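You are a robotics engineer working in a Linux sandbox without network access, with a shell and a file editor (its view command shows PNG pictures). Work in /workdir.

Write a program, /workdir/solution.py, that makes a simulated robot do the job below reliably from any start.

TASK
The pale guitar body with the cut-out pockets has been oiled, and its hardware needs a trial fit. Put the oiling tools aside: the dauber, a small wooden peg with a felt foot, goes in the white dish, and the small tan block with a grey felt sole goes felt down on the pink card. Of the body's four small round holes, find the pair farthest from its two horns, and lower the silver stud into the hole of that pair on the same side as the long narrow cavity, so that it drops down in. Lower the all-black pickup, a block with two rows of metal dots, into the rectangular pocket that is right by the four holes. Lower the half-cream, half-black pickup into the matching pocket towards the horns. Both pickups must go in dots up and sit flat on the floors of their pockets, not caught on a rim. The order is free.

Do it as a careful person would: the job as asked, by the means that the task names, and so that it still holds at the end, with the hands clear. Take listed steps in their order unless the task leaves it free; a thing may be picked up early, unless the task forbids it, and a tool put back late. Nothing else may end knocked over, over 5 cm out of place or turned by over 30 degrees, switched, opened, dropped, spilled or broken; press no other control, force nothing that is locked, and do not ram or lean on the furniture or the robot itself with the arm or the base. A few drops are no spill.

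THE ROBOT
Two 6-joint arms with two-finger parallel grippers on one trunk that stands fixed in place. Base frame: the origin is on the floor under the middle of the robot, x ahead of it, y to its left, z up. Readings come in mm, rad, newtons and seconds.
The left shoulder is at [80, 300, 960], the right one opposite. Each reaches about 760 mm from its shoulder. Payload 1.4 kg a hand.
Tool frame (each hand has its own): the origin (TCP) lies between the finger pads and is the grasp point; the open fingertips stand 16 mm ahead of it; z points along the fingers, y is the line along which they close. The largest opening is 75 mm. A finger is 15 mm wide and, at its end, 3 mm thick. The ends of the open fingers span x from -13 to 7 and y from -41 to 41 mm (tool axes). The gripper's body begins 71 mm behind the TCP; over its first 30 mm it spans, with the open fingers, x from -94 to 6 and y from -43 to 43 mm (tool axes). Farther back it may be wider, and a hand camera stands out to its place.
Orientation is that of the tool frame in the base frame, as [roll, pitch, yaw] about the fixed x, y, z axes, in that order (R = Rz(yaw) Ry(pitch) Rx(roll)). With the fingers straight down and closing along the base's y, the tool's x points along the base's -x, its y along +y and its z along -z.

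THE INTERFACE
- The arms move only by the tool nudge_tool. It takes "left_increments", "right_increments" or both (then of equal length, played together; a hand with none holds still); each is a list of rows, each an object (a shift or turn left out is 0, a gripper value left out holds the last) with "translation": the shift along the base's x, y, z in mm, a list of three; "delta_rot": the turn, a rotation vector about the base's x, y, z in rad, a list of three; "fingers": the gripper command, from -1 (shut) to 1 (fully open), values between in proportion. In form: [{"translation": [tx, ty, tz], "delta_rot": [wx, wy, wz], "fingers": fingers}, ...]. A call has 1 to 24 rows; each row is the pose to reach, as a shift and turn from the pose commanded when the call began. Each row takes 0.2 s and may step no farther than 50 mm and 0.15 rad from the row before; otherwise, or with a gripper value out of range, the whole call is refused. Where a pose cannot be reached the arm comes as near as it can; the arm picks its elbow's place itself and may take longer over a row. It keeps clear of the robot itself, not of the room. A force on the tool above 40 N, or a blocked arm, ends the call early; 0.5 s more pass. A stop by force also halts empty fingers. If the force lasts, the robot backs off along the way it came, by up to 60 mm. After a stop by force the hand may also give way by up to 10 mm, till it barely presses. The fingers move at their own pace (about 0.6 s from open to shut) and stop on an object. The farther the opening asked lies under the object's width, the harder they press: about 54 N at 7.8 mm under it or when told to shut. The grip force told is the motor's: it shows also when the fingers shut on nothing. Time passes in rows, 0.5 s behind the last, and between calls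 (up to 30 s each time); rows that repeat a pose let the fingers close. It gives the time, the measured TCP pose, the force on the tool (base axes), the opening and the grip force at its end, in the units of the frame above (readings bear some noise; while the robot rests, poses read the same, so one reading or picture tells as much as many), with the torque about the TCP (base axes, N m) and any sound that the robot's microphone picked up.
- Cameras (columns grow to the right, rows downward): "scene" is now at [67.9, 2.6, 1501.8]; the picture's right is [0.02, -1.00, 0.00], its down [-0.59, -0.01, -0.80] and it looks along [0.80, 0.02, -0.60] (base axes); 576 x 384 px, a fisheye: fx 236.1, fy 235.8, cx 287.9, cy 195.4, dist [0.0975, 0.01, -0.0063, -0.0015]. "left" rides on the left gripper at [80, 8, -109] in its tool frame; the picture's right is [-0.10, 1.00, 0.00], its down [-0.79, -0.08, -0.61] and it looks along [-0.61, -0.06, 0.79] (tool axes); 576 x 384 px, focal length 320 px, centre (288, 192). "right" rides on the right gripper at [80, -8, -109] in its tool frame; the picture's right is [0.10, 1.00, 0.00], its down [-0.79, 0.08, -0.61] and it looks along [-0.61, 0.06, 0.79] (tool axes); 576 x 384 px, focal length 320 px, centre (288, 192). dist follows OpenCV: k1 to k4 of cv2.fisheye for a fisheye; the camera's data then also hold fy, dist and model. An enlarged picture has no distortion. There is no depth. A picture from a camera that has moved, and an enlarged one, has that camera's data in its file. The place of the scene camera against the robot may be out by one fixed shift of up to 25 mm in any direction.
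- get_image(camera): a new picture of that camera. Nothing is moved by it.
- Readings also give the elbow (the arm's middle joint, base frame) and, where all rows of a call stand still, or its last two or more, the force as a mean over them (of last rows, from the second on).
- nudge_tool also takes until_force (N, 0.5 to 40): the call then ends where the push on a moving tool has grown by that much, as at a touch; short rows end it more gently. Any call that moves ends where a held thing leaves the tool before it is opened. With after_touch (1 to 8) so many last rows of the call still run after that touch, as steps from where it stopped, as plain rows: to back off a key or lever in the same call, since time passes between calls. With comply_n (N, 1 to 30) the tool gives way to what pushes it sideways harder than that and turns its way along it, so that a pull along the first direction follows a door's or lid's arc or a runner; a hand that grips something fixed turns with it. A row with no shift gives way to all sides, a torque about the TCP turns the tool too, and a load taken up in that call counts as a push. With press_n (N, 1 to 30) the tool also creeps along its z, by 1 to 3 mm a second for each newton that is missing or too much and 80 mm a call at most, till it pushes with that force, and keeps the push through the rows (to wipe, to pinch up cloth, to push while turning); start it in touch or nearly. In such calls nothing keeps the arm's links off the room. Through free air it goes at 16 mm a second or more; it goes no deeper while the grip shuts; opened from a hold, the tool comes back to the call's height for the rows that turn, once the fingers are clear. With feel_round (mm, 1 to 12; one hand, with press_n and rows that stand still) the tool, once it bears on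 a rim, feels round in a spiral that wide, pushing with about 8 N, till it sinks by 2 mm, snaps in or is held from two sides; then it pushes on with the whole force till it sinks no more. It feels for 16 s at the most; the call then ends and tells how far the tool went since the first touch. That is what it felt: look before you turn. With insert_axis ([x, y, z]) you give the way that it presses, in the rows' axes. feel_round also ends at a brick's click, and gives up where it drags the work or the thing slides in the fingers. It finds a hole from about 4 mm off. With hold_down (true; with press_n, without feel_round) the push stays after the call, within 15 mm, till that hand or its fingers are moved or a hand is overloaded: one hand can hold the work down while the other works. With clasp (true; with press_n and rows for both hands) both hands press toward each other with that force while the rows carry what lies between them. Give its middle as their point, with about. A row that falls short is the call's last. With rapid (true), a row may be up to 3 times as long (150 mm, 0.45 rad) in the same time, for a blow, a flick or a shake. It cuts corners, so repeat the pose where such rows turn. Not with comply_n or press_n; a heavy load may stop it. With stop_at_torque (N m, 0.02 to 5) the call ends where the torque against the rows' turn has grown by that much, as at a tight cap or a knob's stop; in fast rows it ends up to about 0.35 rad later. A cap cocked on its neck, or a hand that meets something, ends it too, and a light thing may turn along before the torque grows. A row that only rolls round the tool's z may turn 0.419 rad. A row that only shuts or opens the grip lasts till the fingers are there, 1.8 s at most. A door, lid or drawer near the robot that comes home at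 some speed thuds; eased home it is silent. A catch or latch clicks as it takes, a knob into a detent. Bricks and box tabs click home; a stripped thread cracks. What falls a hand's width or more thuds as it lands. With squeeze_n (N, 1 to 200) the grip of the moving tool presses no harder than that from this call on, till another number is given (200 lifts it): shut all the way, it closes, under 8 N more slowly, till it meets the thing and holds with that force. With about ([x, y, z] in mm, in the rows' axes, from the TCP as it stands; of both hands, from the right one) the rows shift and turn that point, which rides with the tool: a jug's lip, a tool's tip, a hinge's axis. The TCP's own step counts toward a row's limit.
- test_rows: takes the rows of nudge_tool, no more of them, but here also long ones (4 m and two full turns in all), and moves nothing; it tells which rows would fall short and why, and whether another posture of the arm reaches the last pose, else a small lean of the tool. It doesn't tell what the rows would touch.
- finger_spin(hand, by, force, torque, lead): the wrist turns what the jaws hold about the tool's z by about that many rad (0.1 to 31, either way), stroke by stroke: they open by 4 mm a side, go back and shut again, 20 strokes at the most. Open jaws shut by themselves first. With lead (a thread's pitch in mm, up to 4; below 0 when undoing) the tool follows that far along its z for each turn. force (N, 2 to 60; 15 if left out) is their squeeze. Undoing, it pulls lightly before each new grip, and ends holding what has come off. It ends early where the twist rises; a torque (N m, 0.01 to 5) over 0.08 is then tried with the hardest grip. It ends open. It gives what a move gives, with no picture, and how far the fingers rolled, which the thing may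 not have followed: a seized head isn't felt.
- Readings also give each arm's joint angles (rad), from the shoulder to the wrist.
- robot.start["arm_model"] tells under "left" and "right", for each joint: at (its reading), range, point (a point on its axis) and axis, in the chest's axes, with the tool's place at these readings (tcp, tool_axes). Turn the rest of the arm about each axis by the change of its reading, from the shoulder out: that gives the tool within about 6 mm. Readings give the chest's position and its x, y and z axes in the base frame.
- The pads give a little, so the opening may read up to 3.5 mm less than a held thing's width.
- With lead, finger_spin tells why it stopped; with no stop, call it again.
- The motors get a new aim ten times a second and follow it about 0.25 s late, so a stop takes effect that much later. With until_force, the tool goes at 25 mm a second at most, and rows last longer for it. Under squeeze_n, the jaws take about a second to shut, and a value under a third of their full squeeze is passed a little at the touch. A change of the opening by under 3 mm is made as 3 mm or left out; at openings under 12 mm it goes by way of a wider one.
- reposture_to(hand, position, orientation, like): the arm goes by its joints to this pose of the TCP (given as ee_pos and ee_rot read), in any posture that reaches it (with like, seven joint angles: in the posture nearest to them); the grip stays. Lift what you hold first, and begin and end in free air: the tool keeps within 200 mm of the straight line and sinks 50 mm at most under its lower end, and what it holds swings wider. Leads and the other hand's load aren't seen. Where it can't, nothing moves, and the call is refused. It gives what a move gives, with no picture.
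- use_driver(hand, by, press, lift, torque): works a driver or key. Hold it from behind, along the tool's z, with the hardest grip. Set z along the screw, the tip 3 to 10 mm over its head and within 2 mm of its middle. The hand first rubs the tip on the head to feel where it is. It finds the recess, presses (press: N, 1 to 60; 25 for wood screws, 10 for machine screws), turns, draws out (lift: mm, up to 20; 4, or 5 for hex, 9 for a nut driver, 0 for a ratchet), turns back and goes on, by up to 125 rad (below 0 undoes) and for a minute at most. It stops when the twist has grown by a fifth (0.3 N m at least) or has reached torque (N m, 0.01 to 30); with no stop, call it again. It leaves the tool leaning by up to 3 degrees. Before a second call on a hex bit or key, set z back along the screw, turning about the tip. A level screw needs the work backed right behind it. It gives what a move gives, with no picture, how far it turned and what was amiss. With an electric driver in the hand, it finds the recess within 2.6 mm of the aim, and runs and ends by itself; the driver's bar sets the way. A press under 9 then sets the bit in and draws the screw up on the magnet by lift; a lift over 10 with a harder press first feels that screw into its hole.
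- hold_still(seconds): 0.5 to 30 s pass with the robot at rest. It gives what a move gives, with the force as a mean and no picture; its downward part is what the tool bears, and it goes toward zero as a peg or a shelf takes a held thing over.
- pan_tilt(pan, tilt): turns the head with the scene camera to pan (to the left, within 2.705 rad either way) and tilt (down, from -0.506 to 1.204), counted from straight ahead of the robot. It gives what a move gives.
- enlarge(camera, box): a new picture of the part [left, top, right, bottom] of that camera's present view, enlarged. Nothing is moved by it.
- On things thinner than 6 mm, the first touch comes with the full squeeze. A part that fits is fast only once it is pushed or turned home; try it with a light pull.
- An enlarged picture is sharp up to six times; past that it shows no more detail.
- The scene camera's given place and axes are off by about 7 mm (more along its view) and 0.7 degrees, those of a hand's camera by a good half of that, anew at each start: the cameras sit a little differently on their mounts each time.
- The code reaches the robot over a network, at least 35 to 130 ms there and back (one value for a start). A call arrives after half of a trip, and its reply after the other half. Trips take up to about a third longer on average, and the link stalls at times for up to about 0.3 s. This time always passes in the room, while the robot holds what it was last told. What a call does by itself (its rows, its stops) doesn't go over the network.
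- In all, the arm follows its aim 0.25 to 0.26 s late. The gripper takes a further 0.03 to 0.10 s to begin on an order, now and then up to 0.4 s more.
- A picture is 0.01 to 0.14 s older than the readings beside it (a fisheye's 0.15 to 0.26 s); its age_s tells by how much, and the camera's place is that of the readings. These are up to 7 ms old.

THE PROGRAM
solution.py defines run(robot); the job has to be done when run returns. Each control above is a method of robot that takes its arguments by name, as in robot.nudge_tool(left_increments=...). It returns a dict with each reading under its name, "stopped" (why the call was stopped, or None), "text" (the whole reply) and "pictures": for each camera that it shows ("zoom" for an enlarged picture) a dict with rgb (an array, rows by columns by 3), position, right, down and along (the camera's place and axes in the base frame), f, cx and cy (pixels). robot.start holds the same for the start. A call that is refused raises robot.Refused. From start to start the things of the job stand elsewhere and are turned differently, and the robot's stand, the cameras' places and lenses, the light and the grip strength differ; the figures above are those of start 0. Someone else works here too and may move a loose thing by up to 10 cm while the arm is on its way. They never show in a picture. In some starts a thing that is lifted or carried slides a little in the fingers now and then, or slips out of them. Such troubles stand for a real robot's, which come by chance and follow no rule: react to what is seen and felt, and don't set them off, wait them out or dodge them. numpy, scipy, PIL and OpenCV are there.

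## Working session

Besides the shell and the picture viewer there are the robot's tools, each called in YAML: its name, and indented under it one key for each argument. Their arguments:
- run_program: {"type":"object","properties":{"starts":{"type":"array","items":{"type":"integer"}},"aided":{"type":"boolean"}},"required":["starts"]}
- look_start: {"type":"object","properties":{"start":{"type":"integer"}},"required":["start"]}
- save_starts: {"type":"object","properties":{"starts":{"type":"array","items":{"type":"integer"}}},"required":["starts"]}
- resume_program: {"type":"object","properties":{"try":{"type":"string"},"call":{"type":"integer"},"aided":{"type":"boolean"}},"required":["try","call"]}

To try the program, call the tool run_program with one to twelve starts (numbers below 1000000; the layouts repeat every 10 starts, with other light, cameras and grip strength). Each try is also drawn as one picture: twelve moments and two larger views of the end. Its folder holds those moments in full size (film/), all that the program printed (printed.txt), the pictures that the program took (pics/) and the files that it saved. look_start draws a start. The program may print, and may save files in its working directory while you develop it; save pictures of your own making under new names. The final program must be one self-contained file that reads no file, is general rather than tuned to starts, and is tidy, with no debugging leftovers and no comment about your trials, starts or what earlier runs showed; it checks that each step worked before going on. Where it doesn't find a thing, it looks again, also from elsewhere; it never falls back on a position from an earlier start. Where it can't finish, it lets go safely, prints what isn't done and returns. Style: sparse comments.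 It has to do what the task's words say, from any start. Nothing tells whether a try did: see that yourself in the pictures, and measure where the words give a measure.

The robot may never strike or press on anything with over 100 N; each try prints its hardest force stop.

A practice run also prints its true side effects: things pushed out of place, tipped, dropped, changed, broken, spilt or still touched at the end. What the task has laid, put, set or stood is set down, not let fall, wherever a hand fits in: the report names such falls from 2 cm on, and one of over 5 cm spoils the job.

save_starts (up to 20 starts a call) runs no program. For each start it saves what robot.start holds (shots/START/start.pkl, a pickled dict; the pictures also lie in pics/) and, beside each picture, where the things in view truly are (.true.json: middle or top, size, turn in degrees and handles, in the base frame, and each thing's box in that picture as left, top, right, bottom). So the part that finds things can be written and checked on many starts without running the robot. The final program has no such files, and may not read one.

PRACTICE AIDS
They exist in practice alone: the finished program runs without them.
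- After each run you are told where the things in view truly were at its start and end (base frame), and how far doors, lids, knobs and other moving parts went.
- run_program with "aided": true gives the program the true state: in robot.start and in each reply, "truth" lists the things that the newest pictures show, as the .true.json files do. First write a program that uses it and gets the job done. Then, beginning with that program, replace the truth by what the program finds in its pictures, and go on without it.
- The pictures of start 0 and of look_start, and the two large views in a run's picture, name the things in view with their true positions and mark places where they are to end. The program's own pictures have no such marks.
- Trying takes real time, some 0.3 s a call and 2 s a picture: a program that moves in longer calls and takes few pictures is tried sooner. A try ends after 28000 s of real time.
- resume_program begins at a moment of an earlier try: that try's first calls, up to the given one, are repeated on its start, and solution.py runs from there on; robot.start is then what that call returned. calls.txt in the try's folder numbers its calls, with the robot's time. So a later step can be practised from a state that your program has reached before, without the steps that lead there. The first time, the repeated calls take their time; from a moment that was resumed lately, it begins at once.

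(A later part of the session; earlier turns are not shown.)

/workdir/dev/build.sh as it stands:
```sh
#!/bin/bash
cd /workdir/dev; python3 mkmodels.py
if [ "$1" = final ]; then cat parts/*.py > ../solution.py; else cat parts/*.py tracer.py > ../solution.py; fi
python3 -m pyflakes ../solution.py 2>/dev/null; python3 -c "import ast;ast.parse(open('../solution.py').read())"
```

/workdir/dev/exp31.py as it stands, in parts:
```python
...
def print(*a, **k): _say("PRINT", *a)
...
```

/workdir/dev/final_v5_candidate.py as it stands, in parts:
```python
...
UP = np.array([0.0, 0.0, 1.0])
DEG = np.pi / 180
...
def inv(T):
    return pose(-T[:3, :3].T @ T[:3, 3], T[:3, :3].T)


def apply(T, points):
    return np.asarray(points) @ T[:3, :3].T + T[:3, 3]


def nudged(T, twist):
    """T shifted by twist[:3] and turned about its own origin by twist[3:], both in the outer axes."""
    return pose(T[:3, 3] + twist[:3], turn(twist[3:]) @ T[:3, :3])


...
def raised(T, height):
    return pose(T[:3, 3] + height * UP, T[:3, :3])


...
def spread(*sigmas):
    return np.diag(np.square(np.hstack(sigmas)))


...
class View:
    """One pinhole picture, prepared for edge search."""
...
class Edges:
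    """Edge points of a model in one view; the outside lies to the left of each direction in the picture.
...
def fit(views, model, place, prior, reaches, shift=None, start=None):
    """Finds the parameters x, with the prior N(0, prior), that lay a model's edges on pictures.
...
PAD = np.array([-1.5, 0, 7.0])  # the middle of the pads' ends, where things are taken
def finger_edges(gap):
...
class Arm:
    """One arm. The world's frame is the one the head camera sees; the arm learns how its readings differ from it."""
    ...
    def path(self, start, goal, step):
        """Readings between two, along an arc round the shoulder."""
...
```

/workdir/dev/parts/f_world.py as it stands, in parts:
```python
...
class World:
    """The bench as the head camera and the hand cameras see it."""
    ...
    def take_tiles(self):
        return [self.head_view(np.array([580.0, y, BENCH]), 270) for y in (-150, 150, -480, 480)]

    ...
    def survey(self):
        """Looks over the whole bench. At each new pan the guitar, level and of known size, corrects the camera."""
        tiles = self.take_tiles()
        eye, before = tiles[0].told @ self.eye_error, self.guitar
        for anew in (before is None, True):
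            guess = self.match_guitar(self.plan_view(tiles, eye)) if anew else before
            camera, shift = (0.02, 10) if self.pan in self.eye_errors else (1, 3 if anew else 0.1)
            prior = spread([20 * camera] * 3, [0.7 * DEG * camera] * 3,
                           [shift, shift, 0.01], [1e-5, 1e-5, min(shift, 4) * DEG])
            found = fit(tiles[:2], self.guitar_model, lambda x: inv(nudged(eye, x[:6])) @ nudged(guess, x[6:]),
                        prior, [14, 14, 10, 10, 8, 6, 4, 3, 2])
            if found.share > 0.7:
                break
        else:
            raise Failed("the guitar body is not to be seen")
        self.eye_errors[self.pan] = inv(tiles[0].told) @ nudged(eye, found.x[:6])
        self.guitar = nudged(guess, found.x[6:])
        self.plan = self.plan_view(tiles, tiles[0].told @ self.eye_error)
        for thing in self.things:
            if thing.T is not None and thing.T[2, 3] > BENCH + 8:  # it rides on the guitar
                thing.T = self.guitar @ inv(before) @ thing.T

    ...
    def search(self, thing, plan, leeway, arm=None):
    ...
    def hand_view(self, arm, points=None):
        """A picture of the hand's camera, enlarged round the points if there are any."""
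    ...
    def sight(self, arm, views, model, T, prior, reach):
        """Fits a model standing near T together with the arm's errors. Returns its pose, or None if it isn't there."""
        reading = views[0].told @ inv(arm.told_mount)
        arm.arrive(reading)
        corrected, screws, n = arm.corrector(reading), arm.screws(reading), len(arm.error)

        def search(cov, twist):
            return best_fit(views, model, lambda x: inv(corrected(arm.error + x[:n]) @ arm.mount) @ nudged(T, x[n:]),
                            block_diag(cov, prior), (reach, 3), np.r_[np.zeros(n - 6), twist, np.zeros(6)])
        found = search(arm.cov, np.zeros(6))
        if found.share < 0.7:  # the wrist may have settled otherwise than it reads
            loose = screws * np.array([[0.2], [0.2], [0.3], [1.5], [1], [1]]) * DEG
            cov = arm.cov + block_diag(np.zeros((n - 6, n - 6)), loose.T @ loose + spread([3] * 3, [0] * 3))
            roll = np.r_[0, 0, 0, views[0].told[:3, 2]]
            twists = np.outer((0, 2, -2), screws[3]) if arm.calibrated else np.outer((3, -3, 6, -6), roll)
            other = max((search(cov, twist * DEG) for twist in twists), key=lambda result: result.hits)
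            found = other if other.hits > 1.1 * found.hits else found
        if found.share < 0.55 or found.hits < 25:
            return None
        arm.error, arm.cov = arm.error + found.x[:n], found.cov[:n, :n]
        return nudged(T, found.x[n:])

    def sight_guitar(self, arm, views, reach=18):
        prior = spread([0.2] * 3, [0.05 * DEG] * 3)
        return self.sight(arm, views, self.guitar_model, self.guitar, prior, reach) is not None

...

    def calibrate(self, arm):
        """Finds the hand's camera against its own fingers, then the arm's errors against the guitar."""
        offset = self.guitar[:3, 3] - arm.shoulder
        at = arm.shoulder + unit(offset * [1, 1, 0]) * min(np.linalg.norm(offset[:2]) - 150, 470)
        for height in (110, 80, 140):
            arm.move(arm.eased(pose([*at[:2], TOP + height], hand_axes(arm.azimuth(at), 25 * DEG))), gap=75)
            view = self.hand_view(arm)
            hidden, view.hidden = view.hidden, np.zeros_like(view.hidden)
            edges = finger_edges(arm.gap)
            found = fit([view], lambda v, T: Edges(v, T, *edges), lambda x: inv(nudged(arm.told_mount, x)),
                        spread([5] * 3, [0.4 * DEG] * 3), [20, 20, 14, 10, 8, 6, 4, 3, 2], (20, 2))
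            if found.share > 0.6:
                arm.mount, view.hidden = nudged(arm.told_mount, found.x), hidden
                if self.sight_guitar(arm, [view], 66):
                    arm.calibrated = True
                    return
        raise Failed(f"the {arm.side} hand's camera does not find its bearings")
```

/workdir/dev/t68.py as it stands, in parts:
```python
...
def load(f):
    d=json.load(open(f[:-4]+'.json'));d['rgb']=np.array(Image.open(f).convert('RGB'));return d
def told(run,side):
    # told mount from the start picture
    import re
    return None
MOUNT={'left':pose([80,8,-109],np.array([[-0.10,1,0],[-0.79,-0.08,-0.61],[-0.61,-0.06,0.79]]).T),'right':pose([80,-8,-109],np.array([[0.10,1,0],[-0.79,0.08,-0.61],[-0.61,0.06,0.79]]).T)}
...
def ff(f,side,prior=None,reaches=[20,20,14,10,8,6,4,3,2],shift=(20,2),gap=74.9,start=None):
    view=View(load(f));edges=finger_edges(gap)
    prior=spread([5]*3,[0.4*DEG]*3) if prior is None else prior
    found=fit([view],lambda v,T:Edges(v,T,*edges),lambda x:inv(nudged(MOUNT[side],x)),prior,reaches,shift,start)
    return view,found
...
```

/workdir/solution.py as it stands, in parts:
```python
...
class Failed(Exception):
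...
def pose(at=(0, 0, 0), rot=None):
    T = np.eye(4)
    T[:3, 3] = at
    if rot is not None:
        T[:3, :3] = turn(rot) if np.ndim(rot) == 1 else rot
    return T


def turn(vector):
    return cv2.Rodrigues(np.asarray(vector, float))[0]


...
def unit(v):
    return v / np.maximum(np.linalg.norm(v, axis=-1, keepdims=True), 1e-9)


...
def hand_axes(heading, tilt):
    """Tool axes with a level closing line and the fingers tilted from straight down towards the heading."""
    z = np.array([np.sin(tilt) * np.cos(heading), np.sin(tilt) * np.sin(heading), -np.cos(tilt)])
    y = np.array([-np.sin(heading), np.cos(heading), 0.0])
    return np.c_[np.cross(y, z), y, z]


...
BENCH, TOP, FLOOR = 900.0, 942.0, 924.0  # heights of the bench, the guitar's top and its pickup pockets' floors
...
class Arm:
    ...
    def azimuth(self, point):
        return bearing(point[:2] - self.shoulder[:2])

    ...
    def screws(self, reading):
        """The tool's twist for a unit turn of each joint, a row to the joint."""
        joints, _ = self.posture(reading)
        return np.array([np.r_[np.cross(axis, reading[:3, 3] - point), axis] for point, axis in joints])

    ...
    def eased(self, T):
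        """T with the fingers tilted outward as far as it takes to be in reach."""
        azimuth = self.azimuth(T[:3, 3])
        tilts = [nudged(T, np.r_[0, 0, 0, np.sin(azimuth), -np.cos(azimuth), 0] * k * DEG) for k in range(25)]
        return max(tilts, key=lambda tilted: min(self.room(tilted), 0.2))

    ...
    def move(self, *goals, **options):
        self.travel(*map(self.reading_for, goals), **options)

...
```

View /workdir/m.png

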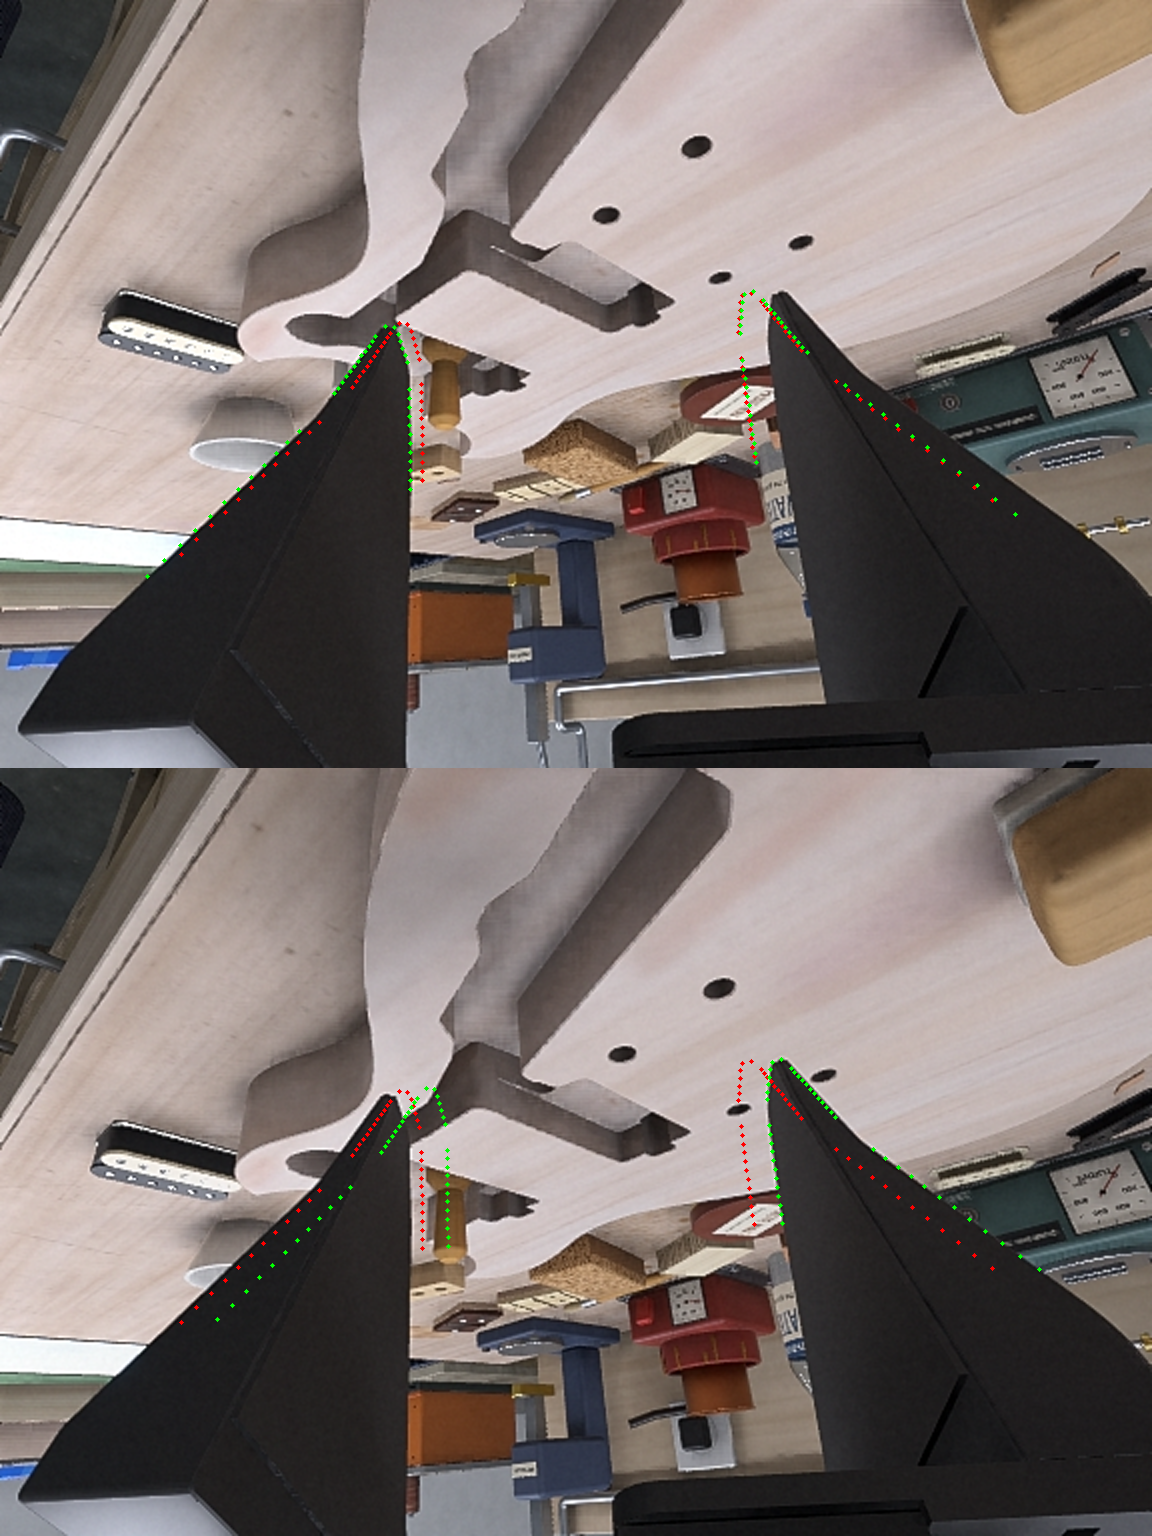

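```bash
cd /workdir/dev; cat > t69.py <<'E'
from t68 import *
import multiprocessing as mp
def multi(f,side,depths=(0,8,-8,16,-16,24,-24)):
    view=View(load(f));edges=finger_edges(74.9);sight=np.r_[MOUNT[side][:3,2],0,0,0]
    prior=spread([5]*3,[0.4*DEG]*3)+8**2*np.outer(sight,sight)
    fits=[fit([view],lambda v,T:Edges(v,T,*edges),lambda x:inv(nudged(MOUNT[side],x)),prior,[14,14,10,8,6,4,3,2],(30,2),d*sight) for d in depths]
    return view,max(fits,key=lambda one:one.hits),fits
def one(a):
    cv2.setNumThreads(1)
    run,side=a
    fs=sorted(glob.glob(run+f'/pics/*_{side}.png'),key=lambda f:int(os.path.basename(f).split('_')[0]))
    if len(fs)<2: return None
    f=fs[1];_,old=ff(f,side);_,new,fits=multi(f,side);R=MOUNT[side][:3,:3]
    return (os.path.basename(run),side,old.share,new.share,new.x[:3]@R,(new.x-old.x)[:3]@R,(new.x-old.x)[3:]/DEG,[round(x.share,2) for x in fits], apply(inv(nudged(MOUNT[side],new.x)),PAD)-apply(inv(nudged(MOUNT[side],old.x)),PAD))
if __name__=='__main__':
    runs={}
    for r in sorted(glob.glob('/workdir/runs/0[6-7]*_start*')):
        if os.path.isdir(r+'/pics'): runs[r.split('start')[1]]=r
    print(len(runs))
    res=[r for r in mp.Pool(2).map(one,[(r,s) for r in runs.values() for s in('left','right')]) if r]
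    import pickle;pickle.dump(res,open('t69.pkl','wb'))
    res.sort(key=lambda r:r[2])
    for r in res[:14]: print(*r)
    print('new lowest');res.sort(key=lambda r:r[3])
    for r in res[:8]: print(*r)
    X=np.array([r[4] for r in res]);print(len(res),'std',X.std(0),'mean',X.mean(0),'min',X.min(0),'max',X.max(0))
    D=np.array([r[8] for r in res if r[2]>0.75]);print('pad diff',D.std(0),np.abs(D).max(0))
E
time python3 t69.py
```

```text
49
079_start139 left 0.5465116279069767 0.9651162790697675 [-1.8  -2.64 16.69] [-2.67 -1.18 10.35] [ 0.19 -0.01 -0.18] [0.49, 0.97, 0.4, 0.97, 0.4, 0.97, 0.41] [  2.81   1.15 -10.34]
073_start207 right 0.9302325581395349 0.9418604651162791 [-0.65 -2.72 -2.47] [-0.01 -0.   -0.01] [-0.  0. -0.] [0.93, 0.93, 0.94, 0.93, 0.94, 0.59, 0.51] [0.   0.   0.01]
077_start122 left 0.9302325581395349 0.9302325581395349 [0.21 1.33 4.54] [ 0.01 -0.01  0.02] [ 0. -0.  0.] [0.93, 0.93, 0.93, 0.93, 0.93, 0.93, 0.48] [-0.    0.01 -0.02]
077_start124 left 0.9302325581395349 0.9302325581395349 [-6.16 -4.03 -0.96] [-0.    0.    0.01] [ 0.  0. -0.] [0.93, 0.93, 0.93, 0.52, 0.93, 0.43, 0.49] [-0.    0.01 -0.01]
077_start125 left 0.9302325581395349 0.9302325581395349 [-1.2  -2.64  6.02] [0.   0.   0.02] [-0.    0.01  0.  ] [0.93, 0.92, 0.49, 0.93, 0.53, 0.51, 0.55] [-0.    0.01 -0.02]
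072_start201 left 0.9418604651162791 0.9418604651162791 [ 1.85  0.47 -9.77] [-0.02  0.06 -0.07] [-0.01  0.01 -0.01] [0.94, 0.58, 0.94, 0.52, 0.94, 0.41, 0.94] [-0.   -0.02  0.07]
073_start207 left 0.9418604651162791 0.9418604651162791 [1.9  1.01 7.43] [-0.02 -0.01  0.02] [-0.01 -0.   -0.  ] [0.94, 0.94, 0.52, 0.94, 0.55, 0.58, 0.55] [ 0.    0.01 -0.02]
075_start111 left 0.9418604651162791 0.9418604651162791 [ 1.97 -2.03 -1.42] [-0.   -0.01 -0.  ] [-0. -0.  0.] [0.94, 0.94, 0.94, 0.56, 0.94, 0.49, 0.52] [-0.  0.  0.]
076_start114 left 0.9418604651162791 0.9534883720930233 [-0.35  0.96  0.17] [-0.01  0.04 -0.  ] [-0.    0.01 -0.01] [0.94, 0.94, 0.94, 0.94, 0.95, 0.94, 0.49] [ 0.   -0.02  0.  ]
076_start115 left 0.9418604651162791 0.9418604651162791 [-7.36  2.95  4.88] [-0.01 -0.01  0.02] [-0. -0. -0.] [0.94, 0.94, 0.94, 0.94, 0.94, 0.94, 0.53] [ 0.    0.01 -0.02]
076_start117 left 0.9418604651162791 0.9418604651162791 [-0.61 -3.81 -1.24] [-0.01 -0.   -0.01] [-0. -0. -0.] [0.94, 0.94, 0.94, 0.53, 0.94, 0.47, 0.5] [-0.   -0.01  0.01]
079_start133 left 0.9418604651162791 0.9418604651162791 [-0.96 -5.92  3.62] [0.01 0.01 0.01] [0.01 0.01 0.  ] [0.94, 0.94, 0.94, 0.94, 0.94, 0.51, 0.5] [ 0.    0.01 -0.01]
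074_start203 right 0.9534883720930233 0.9534883720930233 [ 1.75 -3.27  0.75] [ 0.01 -0.01 -0.  ] [ 0. -0. -0.] [0.95, 0.94, 0.95, 0.95, 0.95, 0.56, 0.52] [ 0. -0. -0.]
066_start105 right 0.9534883720930233 0.9534883720930233 [ 1.71  0.81 -7.06] [ 0.    0.04 -0.05] [0.   0.01 0.01] [0.94, 0.95, 0.94, 0.94, 0.95, 0.52, 0.94] [ 0.   -0.02  0.05]
new lowest
077_start122 left 0.9302325581395349 0.9302325581395349 [0.21 1.33 4.54] [ 0.01 -0.01  0.02] [ 0. -0.  0.] [0.93, 0.93, 0.93, 0.93, 0.93, 0.93, 0.48] [-0.    0.01 -0.02]
077_start124 left 0.9302325581395349 0.9302325581395349 [-6.16 -4.03 -0.96] [-0.    0.    0.01] [ 0.  0. -0.] [0.93, 0.93, 0.93, 0.52, 0.93, 0.43, 0.49] [-0.    0.01 -0.01]
077_start125 left 0.9302325581395349 0.9302325581395349 [-1.2  -2.64  6.02] [0.   0.   0.02] [-0.    0.01  0.  ] [0.93, 0.92, 0.49, 0.93, 0.53, 0.51, 0.55] [-0.    0.01 -0.02]
073_start207 right 0.9302325581395349 0.9418604651162791 [-0.65 -2.72 -2.47] [-0.01 -0.   -0.01] [-0.  0. -0.] [0.93, 0.93, 0.94, 0.93, 0.94, 0.59, 0.51] [0.   0.   0.01]
072_start201 left 0.9418604651162791 0.9418604651162791 [ 1.85  0.47 -9.77] [-0.02  0.06 -0.07] [-0.01  0.01 -0.01] [0.94, 0.58, 0.94, 0.52, 0.94, 0.41, 0.94] [-0.   -0.02  0.07]
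073_start207 left 0.9418604651162791 0.9418604651162791 [1.9  1.01 7.43] [-0.02 -0.01  0.02] [-0.01 -0.   -0.  ] [0.94, 0.94, 0.52, 0.94, 0.55, 0.58, 0.55] [ 0.    0.01 -0.02]
075_start111 left 0.9418604651162791 0.9418604651162791 [ 1.97 -2.03 -1.42] [-0.   -0.01 -0.  ] [-0. -0.  0.] [0.94, 0.94, 0.94, 0.56, 0.94, 0.49, 0.52] [-0.  0.  0.]
076_start115 left 0.9418604651162791 0.9418604651162791 [-7.36  2.95  4.88] [-0.01 -0.01  0.02] [-0. -0. -0.] [0.94, 0.94, 0.94, 0.94, 0.94, 0.94, 0.53] [ 0.    0.01 -0.02]
96 std [2.47 2.34 5.49] mean [0.05 0.01 0.27] min [-7.36 -5.92 -9.81] max [ 6.63  5.03 16.69]
pad diff [0.   0.01 0.03] [0.01 0.05 0.11]
real	0m18.336s
user	0m30.539s
sys	0m0.700s
```

```bash
cd /workdir/dev; cp -r parts parts_old_15; python3 - <<'E'
p='parts/f_world.py';s=open(p).read()
i=s.index('    def calibrate(self, arm):')
s=s[:i]+'''    def sight_fingers(self, arm):
        """Measures where the hand's camera sits, which is least sure along its view, by the fingers in its picture."""
        view, edges = self.hand_view(arm), finger_edges(arm.gap)
        view.hidden = np.zeros_like(view.hidden)
        ahead = np.r_[arm.told_mount[:3, 2], 0, 0, 0]
        prior = spread([5] * 3, [0.4 * DEG] * 3) + 8 ** 2 * np.outer(ahead, ahead)
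        fits = [fit([view], lambda v, T: Edges(v, T, *edges), lambda x: inv(nudged(arm.told_mount, x)), prior,
                    [14, 14, 10, 8, 6, 4, 3, 2], (30, 2), depth * ahead) for depth in range(-24, 25, 6)]
        found = max(fits, key=lambda one: one.hits)
        if found.share < 0.8:
            return False
        arm.mount = nudged(arm.told_mount, found.x)
        return True

    def calibrate(self, arm):
        """Finds the hand's camera against its own fingers, then the arm's errors against the guitar."""
        offset = self.guitar[:3, 3] - arm.shoulder
        at = arm.shoulder + unit(offset * [1, 1, 0]) * min(np.linalg.norm(offset[:2]) - 150, 470)
        for height in (110, 80, 140):
            arm.move(arm.eased(pose([*at[:2], TOP + height], hand_axes(arm.azimuth(at), 25 * DEG))), gap=75)
            if self.sight_fingers(arm) and self.sight_guitar(arm, [self.hand_view(arm)], 66):
                arm.calibrated = True
                return
        raise Failed(f"the {arm.side} hand's camera does not find its bearings")
'''
open(p,'w').write(s)
E
./build.sh final; awk 'length>120' ../solution.py | wc -l
cat > t70.py <<'E'
from t68 import *
import multiprocessing as mp
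def one(a):
    cv2.setNumThreads(1)
    run,seed=a
    fs=sorted(glob.glob(run+'/pics/*_zoom.png'),key=lambda f:int(os.path.basename(f).split('_')[0]))[:4]
    pics=[load(f) for f in fs];rng=np.random.default_rng(seed);out=[];ref=None
    A=np.array(pics[0]['along'])+np.array(pics[1]['along']);A=unit(A)
    for d,k in ((0,0),(35,1),(-35,1),(50,1),(-50,1)):
        off=d*A+k*rng.normal(size=3)*10;R=turn(k*rng.normal(size=3)*0.8*DEG)
        w=World(None)
        w.take_tiles=lambda:[View(dict(p,position=np.array(p['position'])+off,right=R@p['right'],down=R@p['down'],along=R@p['along'])) for p in pics]
        try:
            w.survey();eye=w.take_tiles()[0].told@w.eye_error;rel=inv(w.guitar)@eye
            ref=rel if ref is None else ref;out.append('%5.1f'%np.linalg.norm((rel-ref)[:3,3]))
        except Failed: out.append(' FAIL')
    return os.path.basename(run),*out
if __name__=='__main__':
    runs=sorted(glob.glob('/workdir/runs/079_start*'))
    for r in mp.Pool(2).imap(one,[(r,k) for k,r in enumerate(runs)]): print(*r,flush=True)
E
time python3 t70.py
```

```text
0
079_start131   0.0   0.9   0.5   0.8   0.6
079_start132   0.0   0.2   0.3   0.3   0.3
079_start133   0.0   0.3   0.4   0.2  FAIL
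079_start134   0.0   3.5   0.4   1.0  FAIL
079_start135   0.0   0.2   1.9   0.3   0.6
079_start136   0.0   0.6   0.9   0.3   0.3
079_start137   0.0   0.3   1.6   0.5   0.8
079_start138   0.0   0.3   0.4   1.0   0.4
079_start139   0.0   0.9   0.3   0.7   0.4
079_start140   0.0   2.1   0.1   1.0   0.7
real	1m23.078s
user	2m30.950s
sys	0m1.902s
```

```bash
cd /workdir/dev; python3 - <<'E'
p='parts/f_world.py';s=open(p).read()
old='''        tiles = self.take_tiles()
        eye, before = tiles[0].told @ self.eye_error, self.guitar
        for anew in (before is None, True):
'''
new='''        tiles, before = self.take_tiles(), self.guitar
        for anew, rise in ((before is None, 0), (True, 0), (True, -25), (True, 25)):
            eye = raised(tiles[0].told @ self.eye_error, rise)
'''
assert old in s;open(p,'w').write(s.replace(old,new))
E
./build.sh final
cat > t71.py <<'E'
from t68 import *
import multiprocessing as mp,t70
def cal(a):
    cv2.setNumThreads(1)
    run,seed=a
    key=lambda f:int(os.path.basename(f).split('_')[0])
    pics=[load(f) for f in sorted(glob.glob(run+'/pics/*_zoom.png'),key=key)[:4]]
    w=World(None);w.take_tiles=lambda:[View(p) for p in pics];w.survey();G=w.guitar;rng=np.random.default_rng(seed);out=[]
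    for side in ('left','right'):
        pic=load(sorted(glob.glob(run+f'/pics/*_{side}.png'),key=key)[1]);T=View(pic).told@inv(MOUNT[side])
        class R:
            start={side+'_ee_pos':T[:3,3],side+'_ee_rot':Rotation.from_matrix(T[:3,:3]).as_euler('xyz'),side+'_finger_gap':74.9,'pictures':{side:pic}}
            def get_image(self,camera): return {'pictures':{side:pic}}
        w.robot=R();ref=None
        for k in range(5):
            arm=Arm(w.robot,side);w.guitar=pose(30*(k>0)*turn((seed+k*np.pi/2)*UP)[:,0])@G
            ok=w.sight_fingers(arm) and w.sight_guitar(arm,[w.hand_view(arm)],66)
            rel=inv(w.guitar)@arm.tool;ref=rel if ref is None else ref
            out.append('%5.1f'%np.linalg.norm((rel-ref)[:3,3]) if ok else ' FAIL')
            if not k: out[-1]=' '+side[0]+str(arm.error[:2].round())+out[-1]
    return os.path.basename(run),*out
if __name__=='__main__':
    runs=sorted(glob.glob('/workdir/runs/079_start*'));P=mp.Pool(2)
    for r in P.imap(t70.one,[(r,k) for k,r in enumerate(runs)][2:4]): print(*r,flush=True)
    for r in P.imap(cal,[(r,k) for k,r in enumerate(runs)]): print(*r,flush=True)
E
time python3 t71.py
```

```text
079_start133   0.0   0.3   0.4   0.2  FAIL
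079_start134   0.0   3.5   0.4   1.0   0.3
079_start131  l[ 3. -6.]  0.0   0.1   0.1   0.1   0.0  r[16. -3.]  0.0   0.1   0.0   0.1   0.0
079_start132  l[19. -1.]  0.0   0.1   0.1  FAIL   0.1  r[11. -5.]  0.0   0.1   0.1   0.1   0.1
079_start133  l[25. -2.]  0.0   0.0  FAIL   0.0   0.1  r[11.  6.]  0.0   0.1   0.1   0.0   0.1
079_start134  l[ 1. -7.]  0.0   0.5   0.8   0.2   0.1  r[16.  2.]  0.0   0.1   0.1   0.1   0.1
079_start135  l[-28.  19.]  0.0   0.3   0.7  FAIL   0.3  r[-8. 17.]  0.0   0.1   0.0   0.1   0.1
079_start136  l[17. -4.]  0.0   0.0   0.1   0.1   0.1  r[21. -2.]  0.0  FAIL   0.1   0.1   0.1
079_start137  l[ 9. -4.]  0.0   0.2   0.1   0.5   0.1  r[3. 1.]  0.0   0.1   0.1   0.1   0.4
079_start138  l[19.  1.]  0.0   0.2   0.1   0.2   0.1  r[17. -1.]  0.0   0.1   0.0   0.1   0.0
079_start139  l[-3. -3.]  0.0   0.0   0.1   0.0   0.1  r[ 3. -1.]  0.0   0.0   0.1   0.0   0.1
079_start140  l[ 19. -12.]  0.0   0.9   2.9   1.1   1.1  r[ 18. -10.]  0.0   0.1   0.1   0.0   0.0
real	2m22.715s
user	3m51.105s
sys	0m7.259s
```

```bash
cd /workdir/dev; python3 - <<'E'
p='parts/f_world.py';s=open(p).read()
s=s.replace("for height in (110, 80, 140):","for height, reach in ((110, 66), (140, 90), (80, 120)):").replace("[self.hand_view(arm)], 66):","[self.hand_view(arm)], reach):")
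open(p,'w').write(s)
E
./build.sh final; sed -i 's/\[w.hand_view(arm)\],66)/[w.hand_view(arm)],120)/; s/^    for r in P.imap(t70.one.*//; s/enumerate(runs)\]): print/enumerate(runs) if k in (1,2,4,5)]): print/' t71.py; time python3 t71.py; awk 'length>120' ../solution.py | wc -l
```

```text
079_start132  l[19. -1.]  0.0   0.1   0.1  FAIL   0.1  r[11. -5.]  0.0   0.1   0.1   0.1   0.1
079_start133  l[25. -2.]  0.0   0.0  FAIL   0.0   0.1  r[11.  6.]  0.0   0.1   0.1   0.0   0.1
079_start135  l[-28.  19.]  0.0   0.3   0.7  FAIL   0.3  r[-8. 17.]  0.0   0.1   0.0   0.1   0.1
079_start136  l[17. -4.]  0.0   0.0   0.1   0.1   0.1  r[21. -2.]  0.0  FAIL   0.1   0.1   0.1
0
real	1m53.904s
user	3m6.096s
sys	0m28.158s
```

```bash
cd /workdir/dev; python3 - <<'E'
p='parts/f_world.py';s=open(p).read()
s=s.replace("for height, reach in ((110, 66), (140, 90), (80, 120)):","for height in (110, 80, 140):").replace("[self.hand_view(arm)], reach):","[self.hand_view(arm)], 66):")
old='''            roll = np.r_[0, 0, 0, views[0].told[:3, 2]]
            twists = np.outer((0, 2, -2), screws[3]) if arm.calibrated else np.outer((3, -3, 6, -6), roll)
            other = max((search(cov, twist * DEG) for twist in twists), key=lambda result: result.hits)
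'''
new='''            twists = np.outer((0, 2, -2), screws[3] * DEG)
            if not arm.calibrated:
                roll = np.r_[0, 0, 0, views[0].told[:3, 2] * DEG]
                twists = np.vstack([np.outer((3, -3, 6, -6), roll), np.kron([[30], [-30]], np.eye(2, 6))])
            other = max((search(cov, twist) for twist in twists), key=lambda result: result.hits)
'''
assert old in s;open(p,'w').write(s.replace(old,new))
E
./build.sh final; sed -i 's/\[w.hand_view(arm)\],120)/[w.hand_view(arm)],66)/' t71.py; time python3 t71.py; awk 'length>120' ../solution.py | wc -l
```

```text
079_start132  l[19. -1.]  0.0   0.1   0.1   0.1   0.1  r[11. -5.]  0.0   0.1   0.1   0.1   0.1
079_start133  l[25. -2.]  0.0   0.0   0.1   0.0   0.1  r[11.  6.]  0.0   0.1   0.1   0.0   0.1
079_start135  l[-28.  19.]  0.0   0.3   0.7  FAIL   0.4  r[-8. 17.]  0.0   0.1   0.0   0.1   0.1
079_start136  l[17. -4.]  0.0   0.0   0.1   0.1   0.1  r[21. -2.]  0.0   0.0   0.1   0.1   0.1
0
real	1m12.609s
user	2m14.083s
sys	0m4.025s
```

```bash
cd /workdir/dev; cp ../solution.py final_v6_candidate.py; python3 -m pyflakes ../solution.py; grep -n -e "open(" -e pickle -e truth ../solution.py; wc -l ../solution.py
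```

```text
1808 ../solution.py
python3.13: No module named pyflakes
```

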